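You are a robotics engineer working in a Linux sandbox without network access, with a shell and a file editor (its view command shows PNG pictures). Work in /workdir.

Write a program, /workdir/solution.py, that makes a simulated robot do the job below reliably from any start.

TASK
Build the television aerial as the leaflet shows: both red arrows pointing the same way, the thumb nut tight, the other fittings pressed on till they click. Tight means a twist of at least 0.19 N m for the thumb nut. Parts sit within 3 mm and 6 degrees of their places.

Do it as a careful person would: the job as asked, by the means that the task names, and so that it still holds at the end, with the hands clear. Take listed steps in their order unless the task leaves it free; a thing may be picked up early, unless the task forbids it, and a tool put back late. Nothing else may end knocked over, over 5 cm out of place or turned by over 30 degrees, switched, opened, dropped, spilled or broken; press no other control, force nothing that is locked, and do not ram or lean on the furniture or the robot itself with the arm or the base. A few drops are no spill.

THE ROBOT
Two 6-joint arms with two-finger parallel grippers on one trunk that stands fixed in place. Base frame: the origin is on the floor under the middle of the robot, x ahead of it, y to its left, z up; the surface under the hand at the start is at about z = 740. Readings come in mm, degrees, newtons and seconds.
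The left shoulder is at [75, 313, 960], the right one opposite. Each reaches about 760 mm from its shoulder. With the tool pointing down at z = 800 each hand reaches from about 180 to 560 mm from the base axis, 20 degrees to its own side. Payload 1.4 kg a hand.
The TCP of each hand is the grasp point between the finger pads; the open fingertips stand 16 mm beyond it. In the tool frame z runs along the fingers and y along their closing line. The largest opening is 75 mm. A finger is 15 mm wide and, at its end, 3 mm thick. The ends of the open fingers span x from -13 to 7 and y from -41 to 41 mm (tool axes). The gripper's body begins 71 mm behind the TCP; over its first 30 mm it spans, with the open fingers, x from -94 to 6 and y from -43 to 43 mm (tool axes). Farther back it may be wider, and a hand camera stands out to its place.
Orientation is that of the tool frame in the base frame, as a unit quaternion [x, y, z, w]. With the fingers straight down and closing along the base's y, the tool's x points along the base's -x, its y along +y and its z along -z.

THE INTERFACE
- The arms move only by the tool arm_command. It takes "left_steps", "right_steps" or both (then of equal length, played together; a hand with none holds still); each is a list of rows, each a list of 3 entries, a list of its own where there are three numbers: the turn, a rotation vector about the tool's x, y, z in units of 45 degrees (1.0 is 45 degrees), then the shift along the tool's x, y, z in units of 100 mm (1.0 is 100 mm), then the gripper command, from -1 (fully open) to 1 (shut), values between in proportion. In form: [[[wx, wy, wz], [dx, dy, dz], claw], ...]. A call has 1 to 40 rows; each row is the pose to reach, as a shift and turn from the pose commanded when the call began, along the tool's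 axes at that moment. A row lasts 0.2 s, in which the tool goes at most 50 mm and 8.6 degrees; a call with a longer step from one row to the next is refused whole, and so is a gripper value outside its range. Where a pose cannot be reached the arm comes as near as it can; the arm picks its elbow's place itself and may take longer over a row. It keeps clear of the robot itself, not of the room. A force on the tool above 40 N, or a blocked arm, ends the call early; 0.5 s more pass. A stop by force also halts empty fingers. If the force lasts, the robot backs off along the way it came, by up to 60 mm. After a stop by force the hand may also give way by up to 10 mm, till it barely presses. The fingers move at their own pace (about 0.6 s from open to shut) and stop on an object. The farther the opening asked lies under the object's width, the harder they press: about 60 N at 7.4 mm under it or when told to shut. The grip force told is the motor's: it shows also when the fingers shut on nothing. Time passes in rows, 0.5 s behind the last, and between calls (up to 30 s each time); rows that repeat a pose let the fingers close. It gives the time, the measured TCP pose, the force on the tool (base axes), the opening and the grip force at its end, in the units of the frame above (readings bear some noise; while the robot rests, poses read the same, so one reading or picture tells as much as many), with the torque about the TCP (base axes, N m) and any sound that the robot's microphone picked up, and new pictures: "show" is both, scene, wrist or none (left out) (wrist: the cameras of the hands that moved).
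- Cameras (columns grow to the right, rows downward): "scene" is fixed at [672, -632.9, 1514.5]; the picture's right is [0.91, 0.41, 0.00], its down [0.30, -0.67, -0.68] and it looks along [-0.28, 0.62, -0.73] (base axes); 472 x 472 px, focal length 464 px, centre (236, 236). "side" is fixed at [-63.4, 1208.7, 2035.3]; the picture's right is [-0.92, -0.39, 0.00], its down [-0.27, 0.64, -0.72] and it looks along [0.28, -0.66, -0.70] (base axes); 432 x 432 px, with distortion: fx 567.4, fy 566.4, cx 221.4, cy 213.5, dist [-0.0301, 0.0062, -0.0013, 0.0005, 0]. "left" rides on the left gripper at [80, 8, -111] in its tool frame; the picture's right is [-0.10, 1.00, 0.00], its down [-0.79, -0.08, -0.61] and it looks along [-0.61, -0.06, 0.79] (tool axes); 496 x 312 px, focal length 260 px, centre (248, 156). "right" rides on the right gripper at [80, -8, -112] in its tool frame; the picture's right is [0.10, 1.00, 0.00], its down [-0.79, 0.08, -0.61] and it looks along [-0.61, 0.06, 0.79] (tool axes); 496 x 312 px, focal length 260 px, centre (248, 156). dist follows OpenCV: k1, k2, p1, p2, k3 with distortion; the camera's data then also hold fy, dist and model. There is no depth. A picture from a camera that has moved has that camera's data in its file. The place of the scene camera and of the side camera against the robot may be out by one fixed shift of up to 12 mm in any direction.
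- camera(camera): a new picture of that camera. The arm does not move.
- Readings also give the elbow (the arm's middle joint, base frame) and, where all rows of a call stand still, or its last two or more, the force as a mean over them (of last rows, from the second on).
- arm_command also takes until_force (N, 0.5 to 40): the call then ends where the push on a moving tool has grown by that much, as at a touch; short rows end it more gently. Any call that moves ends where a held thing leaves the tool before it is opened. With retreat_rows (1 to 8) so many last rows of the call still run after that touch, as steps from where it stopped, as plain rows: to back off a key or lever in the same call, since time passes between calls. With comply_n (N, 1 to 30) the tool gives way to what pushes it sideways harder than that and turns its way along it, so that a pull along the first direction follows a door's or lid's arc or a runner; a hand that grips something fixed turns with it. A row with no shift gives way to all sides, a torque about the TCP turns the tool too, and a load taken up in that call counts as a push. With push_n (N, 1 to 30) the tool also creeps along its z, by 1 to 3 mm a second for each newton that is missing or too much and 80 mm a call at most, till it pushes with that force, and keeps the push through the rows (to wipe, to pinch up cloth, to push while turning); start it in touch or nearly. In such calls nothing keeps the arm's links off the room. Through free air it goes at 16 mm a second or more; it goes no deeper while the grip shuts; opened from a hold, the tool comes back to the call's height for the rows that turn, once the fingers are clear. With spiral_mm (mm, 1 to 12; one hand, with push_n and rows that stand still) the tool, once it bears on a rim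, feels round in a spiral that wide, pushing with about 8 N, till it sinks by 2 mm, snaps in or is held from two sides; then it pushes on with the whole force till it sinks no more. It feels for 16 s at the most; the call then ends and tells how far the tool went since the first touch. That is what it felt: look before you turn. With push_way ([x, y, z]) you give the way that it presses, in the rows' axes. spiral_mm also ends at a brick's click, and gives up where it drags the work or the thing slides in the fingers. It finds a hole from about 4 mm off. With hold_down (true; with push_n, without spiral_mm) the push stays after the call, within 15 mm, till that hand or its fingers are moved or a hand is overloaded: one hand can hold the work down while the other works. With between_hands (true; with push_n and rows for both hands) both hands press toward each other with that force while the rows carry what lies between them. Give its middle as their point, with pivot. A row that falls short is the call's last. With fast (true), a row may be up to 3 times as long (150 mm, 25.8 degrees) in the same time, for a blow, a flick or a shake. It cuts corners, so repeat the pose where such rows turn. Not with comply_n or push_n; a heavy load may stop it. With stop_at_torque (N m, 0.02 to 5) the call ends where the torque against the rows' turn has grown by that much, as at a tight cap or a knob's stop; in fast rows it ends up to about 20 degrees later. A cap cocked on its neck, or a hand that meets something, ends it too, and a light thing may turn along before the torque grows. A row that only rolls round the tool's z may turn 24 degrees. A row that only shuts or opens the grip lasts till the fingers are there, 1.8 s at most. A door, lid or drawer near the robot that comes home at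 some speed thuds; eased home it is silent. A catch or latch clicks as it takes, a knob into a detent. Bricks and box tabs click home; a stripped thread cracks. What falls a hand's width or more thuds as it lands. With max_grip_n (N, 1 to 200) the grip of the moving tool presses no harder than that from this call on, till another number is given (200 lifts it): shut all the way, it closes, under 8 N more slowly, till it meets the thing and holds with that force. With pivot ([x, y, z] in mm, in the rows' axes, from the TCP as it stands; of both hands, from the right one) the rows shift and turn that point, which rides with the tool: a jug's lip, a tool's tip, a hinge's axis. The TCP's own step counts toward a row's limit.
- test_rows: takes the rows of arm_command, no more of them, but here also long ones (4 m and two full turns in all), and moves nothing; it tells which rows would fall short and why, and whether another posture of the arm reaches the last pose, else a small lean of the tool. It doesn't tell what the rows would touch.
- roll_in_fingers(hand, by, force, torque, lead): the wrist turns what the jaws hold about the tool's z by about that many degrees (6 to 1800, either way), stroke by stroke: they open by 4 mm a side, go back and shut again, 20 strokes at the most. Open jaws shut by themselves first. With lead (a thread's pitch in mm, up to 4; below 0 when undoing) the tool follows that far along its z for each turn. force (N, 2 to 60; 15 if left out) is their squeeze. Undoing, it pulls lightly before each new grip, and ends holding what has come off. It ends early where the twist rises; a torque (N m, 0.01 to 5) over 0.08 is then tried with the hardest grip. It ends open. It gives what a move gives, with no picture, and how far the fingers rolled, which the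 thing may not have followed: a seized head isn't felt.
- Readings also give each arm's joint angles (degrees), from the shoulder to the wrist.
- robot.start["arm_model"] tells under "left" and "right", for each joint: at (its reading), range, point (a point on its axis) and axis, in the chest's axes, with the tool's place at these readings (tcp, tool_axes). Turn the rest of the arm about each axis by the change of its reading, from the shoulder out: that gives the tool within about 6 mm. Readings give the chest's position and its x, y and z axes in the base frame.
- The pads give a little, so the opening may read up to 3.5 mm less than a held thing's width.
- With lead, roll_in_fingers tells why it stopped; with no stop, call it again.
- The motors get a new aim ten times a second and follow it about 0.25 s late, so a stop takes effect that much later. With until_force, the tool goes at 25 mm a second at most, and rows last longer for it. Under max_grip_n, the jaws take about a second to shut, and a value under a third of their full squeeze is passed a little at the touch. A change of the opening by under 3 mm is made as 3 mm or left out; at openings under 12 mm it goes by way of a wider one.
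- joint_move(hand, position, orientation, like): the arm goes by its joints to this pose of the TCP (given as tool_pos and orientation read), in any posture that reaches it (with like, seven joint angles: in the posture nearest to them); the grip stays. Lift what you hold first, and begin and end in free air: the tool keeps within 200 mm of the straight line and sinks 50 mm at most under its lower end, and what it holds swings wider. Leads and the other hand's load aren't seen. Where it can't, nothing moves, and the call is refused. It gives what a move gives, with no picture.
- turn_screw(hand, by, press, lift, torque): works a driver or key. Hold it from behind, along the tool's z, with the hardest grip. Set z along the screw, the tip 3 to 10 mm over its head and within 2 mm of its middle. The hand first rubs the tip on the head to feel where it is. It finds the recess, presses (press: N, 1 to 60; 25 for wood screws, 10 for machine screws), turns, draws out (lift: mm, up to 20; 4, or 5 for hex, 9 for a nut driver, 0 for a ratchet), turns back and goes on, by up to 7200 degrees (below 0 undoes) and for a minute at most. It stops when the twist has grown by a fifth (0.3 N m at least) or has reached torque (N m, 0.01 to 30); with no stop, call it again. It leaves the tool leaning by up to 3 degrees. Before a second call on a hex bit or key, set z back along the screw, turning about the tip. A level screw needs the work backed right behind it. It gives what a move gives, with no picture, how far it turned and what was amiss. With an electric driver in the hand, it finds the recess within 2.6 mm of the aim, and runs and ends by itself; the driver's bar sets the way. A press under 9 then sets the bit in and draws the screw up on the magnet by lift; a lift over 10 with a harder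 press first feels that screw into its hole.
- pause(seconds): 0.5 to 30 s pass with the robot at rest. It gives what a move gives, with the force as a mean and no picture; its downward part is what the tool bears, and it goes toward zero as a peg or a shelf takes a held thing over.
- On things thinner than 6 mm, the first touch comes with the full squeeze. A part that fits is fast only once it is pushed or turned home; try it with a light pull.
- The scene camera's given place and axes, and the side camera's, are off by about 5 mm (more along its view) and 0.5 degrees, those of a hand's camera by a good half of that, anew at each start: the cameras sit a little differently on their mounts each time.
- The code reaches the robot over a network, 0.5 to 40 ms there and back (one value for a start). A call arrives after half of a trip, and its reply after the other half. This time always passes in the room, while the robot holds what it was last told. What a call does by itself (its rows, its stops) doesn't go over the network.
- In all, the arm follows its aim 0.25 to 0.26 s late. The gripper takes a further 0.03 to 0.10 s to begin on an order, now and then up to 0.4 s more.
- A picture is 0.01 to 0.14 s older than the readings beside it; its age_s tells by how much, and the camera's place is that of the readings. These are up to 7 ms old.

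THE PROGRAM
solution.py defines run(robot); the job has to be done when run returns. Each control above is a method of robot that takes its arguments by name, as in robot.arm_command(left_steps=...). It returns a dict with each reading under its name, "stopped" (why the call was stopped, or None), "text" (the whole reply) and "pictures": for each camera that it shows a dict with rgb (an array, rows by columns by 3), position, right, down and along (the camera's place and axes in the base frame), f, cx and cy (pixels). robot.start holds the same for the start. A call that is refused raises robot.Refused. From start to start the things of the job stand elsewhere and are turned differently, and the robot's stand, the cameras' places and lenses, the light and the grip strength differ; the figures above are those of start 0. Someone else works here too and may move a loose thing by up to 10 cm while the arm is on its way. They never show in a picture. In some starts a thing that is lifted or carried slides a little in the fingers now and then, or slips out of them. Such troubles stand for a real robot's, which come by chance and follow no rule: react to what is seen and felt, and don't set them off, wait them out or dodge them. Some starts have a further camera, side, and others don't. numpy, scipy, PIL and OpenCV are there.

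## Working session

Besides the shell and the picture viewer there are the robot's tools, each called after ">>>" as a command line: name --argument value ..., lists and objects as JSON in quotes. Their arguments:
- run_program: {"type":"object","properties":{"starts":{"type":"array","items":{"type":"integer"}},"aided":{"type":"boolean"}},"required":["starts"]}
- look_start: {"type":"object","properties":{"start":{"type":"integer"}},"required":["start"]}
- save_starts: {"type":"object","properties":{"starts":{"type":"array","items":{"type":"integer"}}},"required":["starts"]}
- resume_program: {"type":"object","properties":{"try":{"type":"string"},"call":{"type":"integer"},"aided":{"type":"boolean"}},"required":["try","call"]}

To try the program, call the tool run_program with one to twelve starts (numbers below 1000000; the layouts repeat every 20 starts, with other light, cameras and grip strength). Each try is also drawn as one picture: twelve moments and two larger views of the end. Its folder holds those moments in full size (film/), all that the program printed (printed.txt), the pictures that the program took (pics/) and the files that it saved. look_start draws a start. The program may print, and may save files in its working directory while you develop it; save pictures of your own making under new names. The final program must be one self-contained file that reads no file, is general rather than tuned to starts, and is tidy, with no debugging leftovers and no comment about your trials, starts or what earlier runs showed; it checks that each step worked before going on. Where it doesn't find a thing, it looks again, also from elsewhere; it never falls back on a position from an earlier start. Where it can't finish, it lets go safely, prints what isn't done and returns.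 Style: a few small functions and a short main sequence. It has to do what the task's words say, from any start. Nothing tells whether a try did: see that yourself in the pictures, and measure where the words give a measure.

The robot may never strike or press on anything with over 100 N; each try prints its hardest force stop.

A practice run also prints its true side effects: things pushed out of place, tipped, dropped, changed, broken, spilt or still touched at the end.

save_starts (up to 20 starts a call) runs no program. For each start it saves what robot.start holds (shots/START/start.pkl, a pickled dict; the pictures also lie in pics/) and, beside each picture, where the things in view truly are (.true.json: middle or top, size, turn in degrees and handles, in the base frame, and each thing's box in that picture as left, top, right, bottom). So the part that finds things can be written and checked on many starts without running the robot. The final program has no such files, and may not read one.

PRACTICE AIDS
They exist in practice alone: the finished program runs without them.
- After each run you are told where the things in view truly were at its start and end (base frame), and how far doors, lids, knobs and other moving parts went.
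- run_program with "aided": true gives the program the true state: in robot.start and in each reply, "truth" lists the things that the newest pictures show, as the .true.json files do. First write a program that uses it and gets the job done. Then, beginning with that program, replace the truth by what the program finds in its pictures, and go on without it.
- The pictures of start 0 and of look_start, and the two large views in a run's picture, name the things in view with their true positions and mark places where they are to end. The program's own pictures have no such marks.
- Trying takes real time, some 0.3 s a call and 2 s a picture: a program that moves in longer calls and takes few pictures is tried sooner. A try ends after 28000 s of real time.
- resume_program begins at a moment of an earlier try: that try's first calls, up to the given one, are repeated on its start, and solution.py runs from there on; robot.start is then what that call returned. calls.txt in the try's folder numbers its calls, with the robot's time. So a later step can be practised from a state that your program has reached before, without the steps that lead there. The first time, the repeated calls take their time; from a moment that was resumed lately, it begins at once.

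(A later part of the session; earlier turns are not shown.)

```bash
cd /workdir && wc -l src/*.py && cat mk && cat src/20_shapes.py src/30_parts.py
```

```text
   156 src/10_geometry.py
   123 src/20_shapes.py
   220 src/30_parts.py
   184 src/40_view.py
   187 src/50_arm.py
   239 src/60_world.py
   154 src/70_moves.py
   199 src/75_find.py
   131 src/77_search.py
   192 src/80_plan.py
   278 src/82_hands.py
   162 src/84_foot.py
   103 src/86_nut.py
    97 src/89_job.py
    14 src/90_main.py
  2439 total
#!/bin/bash
# mk [exp]: builds solution.py
cd /workdir
if [ -n "$1" ]; then cat src/[1-8]*.py exp/common.py $(for e in "$@"; do echo exp/$e.py; done) > solution.py; else cat src/*.py > solution.py; fi
python -c "import ast;ast.parse(open('solution.py').read())"


# ---------------------------------------------------------------- shapes

def rect(a, b, z, x=0, y=0, r=0):
    """The corners of a level rectangle, rounded by r."""
    arc = np.linspace(0, 1, 9 if r > 8 else 4 if r else 1)
    return np.array([[x + i * (a / 2 - r) + r * np.cos(t), y + j * (b / 2 - r) + r * np.sin(t), z]
                     for k, (i, j) in enumerate(((1, 1), (-1, 1), (-1, -1), (1, -1)))
                     for t in (k + arc) * np.pi / 2])


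def ring(d, z, x=0, y=0):
    t = np.linspace(0, 2 * np.pi, 32 if d > 12 else 16, endpoint=False)
    return np.c_[x + d / 2 * np.cos(t), y + d / 2 * np.sin(t), z + 0 * t]


def cuboid(low, high):
    (x, y, _), (a, b, _) = np.add(low, high) / 2, np.subtract(high, low)
    return np.r_[rect(a, b, low[2], x, y), rect(a, b, high[2], x, y)]


class Shape:
    """Convex solids, with the edges that a camera can see of them and a box round each."""

    def __init__(self):
        self.solids, self.boxes, self.edges = [], np.zeros((0, 8, 3)), np.zeros((0, 14))

    def loft(self, *rings, skip=(), see=1.0, solid=True):
        V = np.array(rings, float)
        W, middle = np.roll(V, -1, 1), V.mean((0, 1))
        N = unit(np.cross(W[1:] - V[:-1], V[1:] - W[:-1]))
        N *= np.sign(((V[1:] + W[:-1] - 2 * middle) * N).sum(-1))[..., None]
        caps = []
        for R in (V[0], V[-1]):
            n = unit(np.cross(R - R.mean(0), np.roll(R, -1, 0) - R.mean(0)).sum(0))
            caps.append(n * np.sign(n @ (R[0] - middle)))
        faces = np.r_[N.reshape(-1, 3), caps]
        if solid:
            self.solids.append(np.c_[faces, -(V.reshape(-1, 3) @ faces.T).max(0)])
        self.boxes = np.r_[self.boxes, [cuboid(V.min((0, 1)), V.max((0, 1)))]]
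        if see:
            bands = np.concatenate([[0 * N[0] + caps[0]], N, [0 * N[0] + caps[1]]])
            for k in sorted(set(range(len(V))) - set(skip)):
                self.add(V[k], W[k], bands[k], bands[k + 1], see)
            for k in range(len(N)):
                self.add(V[k], V[k + 1], N[k], np.roll(N[k], 1, 0), see)
        return self

    def add(self, a, b, n1, n2, weight, sharp=False):
        self.edges = np.r_[self.edges, np.c_[a, b, n1, n2, ((n1 * n2).sum(1) < .8) | sharp, np.full(len(a), weight)]]

    def mark(self, outline, normal=Z, see=1.0):
        """An outline that is printed on a face, or a hole in it."""
        R = np.array(outline, float)
        self.add(R, np.roll(R, -1, 0), 0 * R + normal, 0 * R + normal, see, True)
        return self

    def box(self, a, b, z0, z1, x=0, y=0, r=0, **options):
        return self.loft(rect(a, b, z0, x, y, r), rect(a, b, z1, x, y, r), **options)

    def disc(self, d, z0, z1, x=0, y=0, **options):
        return self.loft(ring(d, z0, x, y), ring(d, z1, x, y), **options)

    def bar(self, d, a, b, **options):
        R = apply(aligning(Z, unit(np.subtract(b, a))), ring(d, 0))
        return self.loft(R + a, R + b, **options)


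def finger_rings(width, stroke=0):
    for s in (1, -1):
        yield [np.array([[6.8, s * (width / 2 + inner), z], [6.8, s * ((width + stroke) / 2 + outer), z],
                         [far, s * ((width + stroke) / 2 + outer), z], [far, s * (width / 2 + inner), z]])
               for far, inner, outer, z in ((-4.7, -.2, 2.6, 15.8), (-28.4, .8, 7.2, -10.3),
                                            (-57.9, 2.9, 20.95, -43.25), (-94, 3, 26, -58))]


def hand_shape(width):
    """What a hand's camera sees of its own gripper."""
    S = Shape().box(110, max(2 * width + 52, 100) if width < 25 else width + 52, -110, -59, x=-46, see=0)
    for R in finger_rings(width):
        S.loft(*R[:2], skip=(1,)).loft(*R[1:3], skip=(0, 1)).loft(*R[2:], see=0)
    return S


def hand_bodies(width, stroke=0):
    """Fingers, palm, motor, camera stalk and camera, each by its eight corners in the tool frame.
    The fingers take up all the room that they need to open by `stroke`."""
    half = max(46, (width + stroke) / 2 + 27)
    return np.array([np.r_[a, b] for R in finger_rings(width, stroke) for a, b in zip(R, R[1:])] + [
        cuboid((-95, -half, -92), (9, half, -57)), cuboid((-95, -30, -200), (-14, 30, -92)),
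        cuboid((-14, -12, -134), (80, 12, -122)), cuboid((70, -22, -143), (108, 22, -101))])


WRIST = cuboid((-100, -32, -30), (32, 32, 104))
FOREARM = cuboid((-92, -35, 0), (-28, 35, 270))
UPPER_ARM = cuboid((-50, -55, 0), (50, 55, 264))
POST = cuboid((-60, -60, -110), (60, 60, 55))
FAR = 40.0


def as_boxes(bodies):
    """Middles, axes and half sizes of cuboids given by their corners."""
    spans = (bodies[:, [0, 0, 4]] - bodies[:, [1, 3, 0]]) / 2
    return bodies.mean(1), unit(spans).transpose(0, 2, 1), norm(spans)


def separation(bodies, boxes):
    """The least gap between eight-cornered bodies and boxes, up to FAR; negative if they overlap."""
    middle, axes, half = boxes
    V = (bodies[:, None] - middle[:, None]) @ axes
    rough = np.maximum(V.min(2) - half, -half - V.max(2)).max(-1)
    i, j = np.nonzero(rough < FAR)
    if not len(i):
        return FAR
    V = V[i, j]
    E = V[:, [1, 3, 4, 5, 6, 7]] - V[:, [0, 0, 0, 1, 2, 3]]
    A = np.concatenate([np.cross(E[:, [0, 0, 1, 0, 1]], E[:, [1, 2, 3, 4, 5]]),
                        np.cross(E[:, :, None], np.eye(3)).reshape(-1, 18, 3)], 1)
    size = norm(A)
    D, extent = A @ V.transpose(0, 2, 1), (np.abs(A) * half[j, None]).sum(-1)
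    fine = np.where(size > 1e-3, (np.maximum(D.min(2), -D.max(2)) - extent) / (size + 1e-9), -1e3)
    return min(FAR, np.maximum(rough[i, j], fine.max(1)).min())


# ---------------------------------------------------------------- the kit

STUDS = dict(reflector=-178, dipole=-128, red=-82, orange=-46, yellow=46, green=81, blue=116, purple=151, white=186)
ROD_LENGTHS = dict(red=171, orange=161, yellow=151, green=141, blue=131, purple=121, white=111)
ORDER = ('mast', 'knob', 'boom', 'washer', 'nut', 'dipole', 'reflector', 'lid', *ROD_LENGTHS)
SHINY = .2
PAD = np.array([1, 0, 10.])


def foot_shape():
    top = 28.3
    S = Shape().box(200, 120, 1.3, top, r=30).box(204, 123.8, 0, 1.3, r=32).mark(rect(25.2, 16, top))
    half = [[31.5, 9.4, top], [61.5, 9.4, top], [61.5, 23.7, top]]
    S.mark(half + [[86.5, 0, top]] + [[x, -y, z] for x, y, z in half[::-1]])
    return S.loft(ring(5.7, top, -62, -15), ring(5.7, 38.2, -62, -15), ring(4.1, 39.2, -62, -15))


def boom_shape():
    S = Shape().box(390, 21.9, 1.2, 12, x=3, r=3.5).mark(rect(14.6, 10.7, 12))
    S.box(386, 20, 0, 1.2, x=3, see=0).mark([[18.7, 6.9, 12], [33.7, 0, 12], [18.7, -6.9, 12]])
    for x in STUDS.values():
        S.loft(rect(5.6, 9.5, 12, x), rect(5.6, 9.5, 17.4, x), rect(4, 7.9, 18.4, x))
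    return S


def mast_shape():
    return Shape().box(24.4, 15.5, 0, 109.5).box(13.6, 9.7, 109.5, 120).disc(5.5, 120, 133.5, see=.4)


def rod_shape(length):
    S = Shape().box(14, 20, 0, 24).mark(rect(7, 11, 0), -Z, .7)
    seam = rect(14, 20, 7)
    for a, b in zip(seam, np.roll(seam, -1, 0)):
        side = unit((a + b) * [1, 1, 0])[None]
        S.add(a[None], b[None], side, side, .25, True)
    for s in (1, -1):
        S.bar(4.5, (0, 10 * s, 13), (0, length / 2 * s, 13), skip=(0,), see=SHINY)
    return S


def dipole_shape():
    S = Shape().box(35.6, 48, 0, 23.6, solid=False).box(35.6, 48, 0, 15, see=0)
    S.mark(rect(30.1, 42.4, 23.6)).mark(rect(22.2, 33, 16))
    for s in (1, -1):
        S.box(2.8, 48, 0, 23.6, x=16.4 * s, see=0).box(35.6, 2.8, 0, 23.6, y=22.6 * s, see=0)
        S.disc(5.8, 16, 17.9, y=10.1 * s, skip=(0,)).bar(4.5, (-8, 108 * s, 15), (8, 108 * s, 15), see=0)
        for x in (-11.4, 11.4):
            S.bar(4.5, (x, 24 * s, 15), (x, 102 * s, 15), skip=(0, 1), see=SHINY)
    return S


def reflector_shape():
    S = Shape().box(13.5, 23.4, 0, 15.3).box(9.2, 14.8, 15.3, 97.6)
    for z in (11.6, 34, 56, 78):
        S.bar(3.8, (0, -106, z), (0, 106, z), skip=(0, 1), see=SHINY)
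    for y in (-103.8, 103.8):
        S.bar(3.2, (0, y, 11.6), (0, y, 78), skip=(0, 1), see=SHINY)
    return S


def lid_shape():
    return Shape().box(35.7, 47.8, 6.2, 13, r=2).box(29, 41, 0, 6.2, see=.3)


def washer_shape():
    return Shape().disc(25, 0, 4.6).mark(ring(6, 4.6))


def nut_shape():
    return Shape().disc(26.1, 4, 14).disc(14, 0, 4, see=0).mark(ring(12, 14)).mark(ring(5.3, 14), see=.5)


def knob_shape():
    return Shape().loft(ring(23.5, 0), ring(23.5, 11.3), ring(21.1, 16), skip=(1,)).mark(ring(6.5, 0), -Z)


def fittings_board_shape():
    S = Shape().box(290, 220, 0, 8).box(39.8, 49.5, 8, 22, -55, 80.3)
    for y in (50, -10, -70):
        S.box(5, 5, 8, 12.5, -115, y, see=0)
    return S


def rod_board_shape():
    S = Shape().box(290.6, 180.5, 0, 8)
    for x in range(-126, 127, 42):
        S.box(5.6, 9.5, 8, 12.5, x, see=0)
    return S


def cues_of(name):
    """Marks that tell a part's ends apart, as points on the mark, points beside it and the normal of their face."""
    def across(x, *levels):
        return np.array([[x, y, z] for y in np.linspace(-7, 7, 12) for z in levels])

    if name in ROD_LENGTHS:
        hole = (rect(2.5, 6, 0, r=1), np.r_[rect(10.4, 15.4, 0, r=2), rect(10.4, 6, 0)], -Z)
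        return [hole] + [(across(7 * s, 7), across(7 * s, 5.5, 8.5), s * X) for s in (1, -1)]
    return dict(knob=[(ring(3, 0), ring(12, 0), -Z)], nut=[(ring(8.6, 14), ring(18, 14), Z)]).get(name, [])


def grips(point, yaw, width, pitches, price=0, short=0):
    """Ways to hold a part by a point: the tool's pose in the part's frame, the width held and a price."""
    return [(pointing(point, yaw, pitch) @ shift(-PAD - short * Z), width, price) for pitch in pitches]


def shallow(z, yaw, width, pitches):
    """Ways to hold a flat part with the fingertips no lower than z."""
    return [way for pitch in pitches for way in grips(
        (0, 0, z + 5.75 * (np.cos(np.radians(pitch)) + abs(np.sin(np.radians(pitch))))), yaw, width, [pitch], (pitch / width * 5) ** 2)]


def by_the_ends(z, width, pitches, x=0, yaw=0, short=3.3):
    """Ways to hold a part that lies on its side by its top and its bottom."""
    return [(shift(x, 0, z) @ turn(X, side) @ grip, *rest)
            for side in (90, -90) for grip, *rest in grips((0, 0, 0), yaw, width, pitches, 5, short)]


def by_the_bars(part, pose):
    """Makeshift ways to take a part, as it now lies, by one of its bars."""
    ways = []
    for middle, axes, half in zip(*as_boxes(apply(pose, part.shape.boxes))):
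        axis, count = axes[:, half.argmax()], int(half.max() / 14) + 1
        if 1.5 < half.min() and np.median(half) < 2.5 and half.max() > 20 and abs(axis[2]) < .5:
            heading = turn(Z, np.degrees(np.arctan2(axis[1], axis[0]))) @ turn(Y, -np.degrees(np.arcsin(axis[2])))
            ways += [(inv(pose) @ shift(middle + along * axis) @ heading @ turn(X, lean) @ grip, *rest)
                     for along in np.linspace(9 - half.max(), half.max() - 9, min(count, 3)) for lean in (-15, 0, 15)
                     for yaw in (0, 180) for grip, *rest in grips((0, 0, 0), yaw, 2 * half.min(), (-20, 5, 30), 60, 2)]
    return ways


def ways_to_hold(name):
    across, along, every, upright = 0, 90, range(-170, 181, 10), range(-30, 61, 10)
    if name in ROD_LENGTHS:
        corners = [a * s for a in (0, 15, 30, 39, 48, 57, 66, 114, 123, 132, 141, 150, 165) for s in (1, -1)][1:]
        return (grips((0, 0, 13), along, 14, upright) + grips((0, 0, 13), across, 20, corners, 25, 9.6)
                + by_the_ends(12, 24, (50, 56, 65, 77, 90, 103, 115, 124, 130)))
    return dict(
        boom=shallow(2.7, across, 22, range(-20, 41, 10)) + shallow(2.7, 180, 22, range(-20, 41, 10))
        + [(pointing((0, 0, 9.3 + abs(lean) / 10), yaw, pitch, lean) @ shift(-PAD), 22, 20 + 3 * abs(lean))
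           for yaw in (0, 180) for pitch in (0, 12) for lean in (-14, -7, 7, 14)]
        + [way for x in (-24, 24) for yaw in (0, 180) for way in by_the_ends(6, 12, (-15, 0, 15, 30), x, yaw, 7.5)],
        mast=grips((0, 0, 92), across, 15.6, every) + grips((0, 0, 92), along, 24.6, every)
        + grips((0, 0, 96), across, 15.6, every, 12, 3) + grips((0, 0, 60), across, 15.6, every, 8)
        + grips((0, 0, 60), along, 24.6, every, 8),
        dipole=grips((0, 0, 11), along, 35.6, upright),
        reflector=grips((0, 0, 82), along, 9.6, upright) + grips((0, 0, 90), across, 15, upright)
        + grips((0, 0, 90), across, 15, every, 20, 2),
        lid=shallow(7, along, 35.7, range(-20, 41, 10)) + shallow(7, across, 47.8, range(-20, 41, 10))
        + grips((0, 0, 9), along, 35.7, every, 30) + grips((0, 0, 9), across, 47.8, every, 30),
        washer=shallow(.8, across, 25, (0, -8, 8, 16, 24, 32)),
        nut=grips((0, 0, 10), across, 26.3, range(-10, 31, 10)) + grips((0, 0, 9), across, 26.3, every, 20, 2)
        + by_the_ends(7, 14, [0]),
        knob=shallow(4.5, across, 23.2, range(-30, 41, 10)) + grips((0, 0, 8), across, 23.2, every, 10, 2)
        + by_the_ends(8, 16, [0])).get(name, [])


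# Colours as shares of the table's, each with the range of brightness that it is seen in.
GREY, BLACK, WOOD = ((.62, .65, .7), .25, .82), ((.15, .14, .13), 0, .3), ((.65, .48, .34), .2, .75)
PAINT = dict(red=((.81, .26, .23), .1, .8), orange=((.97, .51, .17), .15, .9), yellow=((1.05, .89, .27), .2, 1.2),
             green=((.3, .56, .29), .08, .7), blue=((.33, .45, .79), .12, .9), purple=((.45, .3, .62), .1, .8),
             white=((.94, .94, .93), .35, 1.6))


class Part:
    """A thing of the kit. Its pose is given in the frame of the arm or part that holds it, if there is one."""

    def __init__(self, name, shape, symmetry, colours, falls=(), body=0, arrow=None, tip=0, home=None):
        self.name, self.shape, self.colours, self.arrow = name, shape, colours, arrow
        self.ways, self.cues, self.tip, self.home = ways_to_hold(name), cues_of(name), tip, home
        self.turns = np.array([turn(Z, a) for a in np.arange(symmetry) * 360 / symmetry])
        self.plain = .6 if name in ('dipole', 'reflector') else .85 if name in ROD_LENGTHS else 1
        self.body = shape.boxes[body]
        self.middle, self.top = self.body.mean(0), 17 if name == 'dipole' else shape.boxes[..., 2].max()
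        self.rests = [self.resting(M) for M in (np.eye(4), *falls)]
        self.leans = [self.resting(turn(Y, angle)) for angle in (68, 112) if name in ROD_LENGTHS]
        self.pose = self.holder = self.state = self.last = self.shadow = self.leg = None
        self.fitted, self.sought, self.failures = False, False, []
        self.base, self.seat, self.depth, self.catch = None, None, 0, name not in ('boom', 'washer', 'nut')

    def resting(self, M):
        """The part turned by M, standing on z = 0 with its middle over the origin."""
        M = M @ shift(-self.middle)
        return shift(0, 0, -apply(M, self.shape.boxes)[..., 2].min()) @ M

    def flipped(self, pose, axis=Y):
        return pose @ shift(self.middle) @ turn(axis, 180) @ shift(-self.middle)

    def place(self):
        """Where the part belongs, in the frame of the foot."""
        return self.base.place() @ self.seat if self.base else np.eye(4)

    def lineage(self):
        return [self] + (self.holder.lineage() if isinstance(self.holder, Part) else [self.holder] if self.holder else [])


def make_kit():
    SIDEWAYS, FORWARD, OVER = turn(X, 90), turn(Y, 90), turn(X, 180)
    parts = [
        Part('foot', foot_shape(), 1, [GREY, PAINT['red']], arrow=(58, 0, 28.4)),
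        Part('fittings board', fittings_board_shape(), 1, [WOOD]),
        Part('rod board', rod_board_shape(), 2, [WOOD]),
        Part('boom', boom_shape(), 1, [GREY, PAINT['red']], (SIDEWAYS, inv(SIDEWAYS), OVER), arrow=(23.7, 0, 12.1), tip=42),
        Part('dipole', dipole_shape(), 2, [BLACK, PAINT['green']], (OVER, FORWARD), home=shift(40, 0, 8)),
        Part('mast', mast_shape(), 2, [BLACK], (SIDEWAYS, FORWARD), home=shift(-55, 80.3, 8) @ turn(Z, 90)),
        Part('reflector', reflector_shape(), 2, [BLACK], (FORWARD,), body=1, home=shift(120, 0, 8)),
        Part('knob', knob_shape(), 24, [((.25, .56, .58), .1, .9)], (SIDEWAYS, OVER), tip=20),
        Part('lid', lid_shape(), 2, [((.43, .44, .48), .1, .62)], (OVER, SIDEWAYS, FORWARD)),
        Part('nut', nut_shape(), 24, [((.28, .28, .29), 0, .45), PAINT['yellow']], (OVER, SIDEWAYS), tip=20),
        Part('washer', washer_shape(), 24, [((.86, .88, .91), .4, 3)])]
    parts += [Part(name, rod_shape(length), 2, [PAINT[name]], (FORWARD, OVER), tip=15)
              for name, length in ROD_LENGTHS.items()]
    kit = {part.name: part for part in parts}
    places = [('mast', 'foot', (0, 0, 8.3), 20), ('knob', 'foot', (-62, -15, 28.5), 10.5), ('boom', 'mast', (0, 0, 109.5), 11),
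              ('washer', 'boom', (0, 0, 12), 11.3), ('nut', 'boom', (0, 0, 16.6), 7.4), ('lid', 'dipole', (0, 0, 20.2), 3.4)]
    for name, base, seat, depth in places + [(name, 'boom', (x, 0, 12), 6.4) for name, x in STUDS.items()]:
        kit[name].base, kit[name].seat, kit[name].depth = kit[base], shift(seat), depth
    return kit
```

```bash
cd /workdir && cat /tmp/nu.py; cat src/75_find.py
```

```text
exec(open('/workdir/tools/st.py').read())
K=make_kit(); obs=[]
for run,idx in (('047_start55',(95,98,99,111,112)),('047_start53',(80,81,93,94,97,98,111,112,126,127))):
    L=pickle.load(open(rdir(run)+'/log.pkl','rb'))
    for i in idx:
        r=dict(L[i]); r['rgb']=cv2.imdecode(r['rgb'],1); v=View(r); P=(r.get('after') or {}).get('nut')
        if P is None: continue
        obs.append((v,inv(r['cam2'])@P@shift(0,0,14)@turn(X,180)))
def build(D,h,h2,d,R): return Shape().loft(ring(R,h2),ring(26.1,h),ring(26.1,14)).disc(D,0,h2).mark(ring(d,0),-Z)
def score(t):
    S=build(*t); return np.mean([v.fit(S,C,np.linalg.inv(spread(2,2,.6,.6,.6,1)),(5,3,2,2),C)[2] for v,C in obs])
t=np.array([12,4,3.5,6,14.]); best=score(t); print(len(obs),best)
for st in (1,.5,.25):
    for _ in range(2):
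        for k in range(5):
            for s in (st,-st):
                u=t.copy(); u[k]+=s*(2 if k==4 else 1)
                if u[2]>u[1]-.01 or u[4]<u[0]: continue
                q=score(u)
                if q>best: best,t=q,u
    print(t,best)


# ---------------------------------------------------------------- finding things

CELL = 4.0
FOUND = .52


def grid(low, high):
    return np.stack(np.meshgrid(*(np.arange(a, b, CELL) for a, b in zip(low[:2], high[:2])), [0], indexing='ij'), -1)[:, :, 0]


def overhead(views, images, points):
    """The pictures, or maps made of them, read off at a grid of points."""
    total = weight = 0
    for view, image in zip(views, images):
        Q = apply(inv(view.camera), points)
        uv = view.pixels(Q).astype('f4')
        w = (cv2.remap(view.free, uv, None, cv2.INTER_NEAREST) * (300 / norm(Q)) ** 3)[..., None]
        total, weight = total + w * cv2.remap(image, uv, None, cv2.INTER_LINEAR).reshape(*uv.shape[:2], -1), weight + w
    return (total / (weight + .03)).astype('f4')


def footprint(half, yaw):
    """A filter that weighs the inside of a turned rectangle against a band round it."""
    band = 8 + .4 * min(min(half), 30)
    span = np.arange(-np.ceil((norm(half) + band + 4) / CELL), np.ceil((norm(half) + band + 4) / CELL) + 1) * CELL
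    points = np.stack(np.meshgrid(span, span, indexing='ij'), -1) @ turn(Z, yaw)[:2, :2]
    beyond = (np.abs(points) - half).max(-1)
    inside, outside = np.clip(-beyond / CELL, 0, 1), (beyond > 4) & (beyond < 4 + band)
    return inside / inside.sum() - .8 * outside / outside.sum()


def yaws_of(part, rest, fine):
    """The turns about the upright that make a resting part look different, in steps of `fine` mm at its ends."""
    upright = abs(rest[2, 2]) > .9
    period = 360 / len(part.turns) if upright else 360
    count = period / np.degrees(fine / norm(apply(rest, part.shape.boxes)[..., :2]).max())
    return np.linspace(0, period, 1 if period < 20 else int(np.clip(count, period / 20, period / 3)), endpoint=False)


def patches(world, part, views, area, rests):
    """Places in an area where the pictures have a part's colour and size, the likeliest first.
    Gives each with the resting poses that suit it."""
    size = norm(part.body - part.middle)[0]
    points = grid(area[0] - size - 20, area[1] + size + 20)
    points[..., 2] = world.ground(points)
    for view in views:
        view.free = world.recall(view).uncovered()
    colours = [likeness(cv2.GaussianBlur(view.image, (0, 0), .8) / view.arm.white, part.colours) for view in views]
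    pale = part.colours[0][2] > 1.5
    busy = overhead(views, [view.corners() for view in views], points + 6 * Z)[..., 0] if pale else None
    poses, scores = [], []
    for rest in rests:
        corners = apply(rest, part.body)
        low, high = corners.min(0), corners.max(0)
        levels = np.linspace(low[2], high[2], 2 * int((high - low)[2] / 30) + 3)[1::2]
        solid = np.min([overhead(views, colours, points + z * Z) for z in levels], 0)[..., 0]
        for yaw in yaws_of(part, rest, 14):
            score = cv2.filter2D(solid, -1, footprint(high[:2], yaw), borderType=cv2.BORDER_CONSTANT)
            poses.append((rest, yaw))
            scores.append((score + .12 * solid) * busy if pale else score)
    scores = np.array(scores) * ((points[..., :2] > area[0]) & (points[..., :2] < area[1])).all(-1)
    best = scores.max(0)
    peaks = np.argwhere((best == cv2.dilate(best, np.ones((9, 9)))) & (best > .3 * best.max()))
    for i, j in sorted(peaks, key=lambda k: -best[tuple(k)])[:8 if size < 60 else 2]:
        near = scores[:, max(i - 1, 0):i + 2, max(j - 1, 0):j + 2].max((1, 2))
        yield points[i, j], [pose for pose, score in zip(poses, near) if score > .85 * best[i, j] or size < 60]


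def seeing(views, part, pose):
    """The views that show a part in some pose, the best first."""
    def merit(view):
        return len(view.outline(part.shape, inv(view.camera) @ pose)[0])
    merits = [merit(view) for view in views]
    return [views[k] for k in np.argsort(merits)[::-1] if merits[k] > max(12, .5 * max(merits))]


def laid(world, part, view, C, rest):
    """A pose that was seen by a camera, moved along the line of sight till the part rests."""
    pose = view.camera @ C
    middle, eye = apply(pose, part.middle), view.camera[:3, 3]
    height = world.ground(middle) + apply(rest, part.middle)[2]
    middle = eye + (middle - eye) * (height - eye[2]) / (middle[2] - eye[2])
    return shift(*middle[:2], world.ground(middle)) @ turn(Z, yaw_of(pose @ inv(rest))) @ rest


def guesses(world, part, view, place, poses):
    """The resting poses near a place whose outlines match a picture best."""
    back, radius = inv(view.camera), 14 * view.f / norm(place - view.camera[:3, 3])
    reach = norm(part.shape.boxes - part.middle).max()

    def tried(rest, yaw):
        return (*view.slide(part.shape, back @ shift(place) @ turn(Z, yaw) @ rest, radius), rest, yaw)

    found = []
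    for rest in part.rests + part.leans:
        coarse = sorted((tried(r, yaw) for r, yaw in poses if r is rest), key=lambda t: -t[0])
        for first in [t for k, t in enumerate(coarse[:4]) if all(abs((t[3] - u[3] + 180) % 360 - 180) > 45 for u in coarse[:k])]:
            steps = np.degrees(np.array([-7, -3.5, 3.5, 7]) / reach) * (len(coarse) > 1 or reach > 60)
            found.append(max([first] + [tried(rest, first[3] + step) for step in steps if step], key=lambda t: t[0]))
    return [(score, laid(world, part, view, C, rest)) for score, C, rest, _ in found]


def doubt(part, pose, level, height, tilt, yaw):
    """The covariance of a part's pose from deviations of its middle and of its turn, in the room's axes."""
    return spread(level, level, height, tilt, tilt, yaw, about=shift(part.middle) @ frame(pose[:3, :3].T))


def hue_match(world, part, views):
    """How far the pictures have the part's colour where it is thought to be, and red where its arrow is."""
    inner = part.middle + .5 * (part.body - part.middle)
    shares = []
    for points, colours in ((inner, part.colours), ([part.arrow] if part.arrow else [], [PAINT['red']])):
        seen = []
        for view in views if len(points) else ():
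            C = inv(world.refresh(view).camera) @ world.where(part)
            ok = view.in_sight(part.shape if points is not inner else Shape(), C, np.array(points), part.shape)
            seen += list(likeness(view.colours(view.pixels(apply(C, points))[None])[0] / view.arm.white, colours)[ok])
        unseen = 0 if points is inner and part.base else .7 if len(points) else 1
        shares.append(np.mean(seen) / .4 if seen else unseen)
    return np.interp(min(shares), (0, .25, 1), (.3, .7, 1))


def has_room(world, part):
    """Whether a part's middle lies outside the leaflet and the things whose places are sure."""
    sure = [other for other in world.known() if part not in other.lineage() and (other.sought or other.fitted)]
    middle, axes, half = as_boxes(np.r_[world.fence, world.boxes(sure)])
    return not (np.abs((world.middle(part) - middle)[:, None] @ axes)[:, 0] < half + 2).all(1).any()


class Fit:
    """A part fitted to pictures from a first pose, with the state of the world that follows from it."""

    def __init__(self, world, part, views, pose, sigmas):
        before = world.snapshot()
        world.put(part, pose, doubt(part, pose, *sigmas))
        quality, n, odds = np.array([(*world.track(view, part, .4), world.right_way_round(view, part)) for view in views]).T
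        self.quality = quality @ n / (n.sum() + 1e-6) * hue_match(world, part, views) * (not part.base or has_room(world, part))
        self.quality *= 1 if part.last is None else np.interp(norm((world.middle(part) - part.last)[:2]), (150, 350), (1, .8))
        self.odds = odds.sum()
        self.merit = (self.quality - .35) * n.sum() ** .4 * (1 + .05 * pose[2, 2] - .01 * sigmas[2]) * 1.5 ** min(0, self.odds)
        self.views, self.sigmas, self.pose, self.after = views, sigmas, part.pose, world.snapshot()
        world.go_back(before)


def leaning(part, pose):
    """A flat pose, and those like it in which a part is propped up on one side."""
    middle = apply(pose, part.middle)
    level = [axis for axis in pose[:3, :3].T if abs(axis[2]) < .5]
    for axis, angle in [(X, 0), *itertools.product(level, (-22, 22))]:
        M = turn(axis, angle) @ shift(-middle) @ pose
        lowest = apply(M, part.shape.boxes)[..., 2].min()
        if -lowest < middle[2] - apply(pose, part.body)[:, 2].min() + 8:
            yield shift(middle + 1.5 * Z) @ M


def flat(part, pose):
    """Whether a pose is as good as one in which a part rests."""
    return min(np.ptp(part.body @ (M[2, :3] - rest[2, :3])) for M in pose @ part.turns for rest in part.rests) < 5


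def twins(part, pose):
    """Poses in which a part looks much the same, but for its arrow or its hole."""
    axes = [Z] if part.arrow else [Y] if part.cues or part.name == 'lid' else []
    return [part.flipped(pose, axis) for axis in axes]


def find(world, part, views, area, rests=None, level=4, first=(), least=FOUND):
    """Searches an area, given by two corners, for a part in some pictures, trying the poses `first` too.
    Books the best fit and gives it, if it is good."""
    def ranked(more):
        return sorted(fits + more, key=lambda fit: -fit.merit * (fit.quality > least))

    world.forget(part)
    found, fits = [], []
    for place, poses in patches(world, part, views, np.array(area), rests or part.rests + part.leans):
        for view in seeing(views, part, shift(place) @ turn(Z, poses[0][1]) @ poses[0][0])[:1]:
            here = sorted(guesses(world, part, view, place, poses), key=lambda guess: -guess[0])
            found += [(score * .95 ** k, pose) for k, (score, pose) in enumerate(here)]
    found.sort(key=lambda guess: -guess[0])
    for pose in [*first] + [pose for score, pose in found[:12] if score > .5 * found[0][0]]:
        shown = views if len(views) < 4 else seeing(views, part, pose)[:3]
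        if shown:
            fits = ranked([Fit(world, part, shown, pose, (level, .25, .3, 3) if flat(part, pose) else (level, 3, 10, 6))])
    if not fits:
        return None
    if part.base and not rests and fits[0].quality < (.85 if part.cues else .6):
        propped = [Fit(world, part, fit.views, pose, (level, 3, 10, 6)) for fit in fits[:3] for pose in leaning(part, fit.pose)]
        fits = ranked([fit for fit in propped if not flat(part, fit.pose)])
    best = fits[0]
    fits = ranked([Fit(world, part, best.views, pose, best.sigmas) for pose in twins(part, best.pose)])
    best = fits[0]
    rivals = [fit.merit for fit in fits if min(apart(best.pose @ M, fit.pose)[1] for M in part.turns) > 45]
    best.lead = best.merit / max(rivals + [.01])
    if best.quality < least:
        return None
    world.go_back(best.after)
    return best
```

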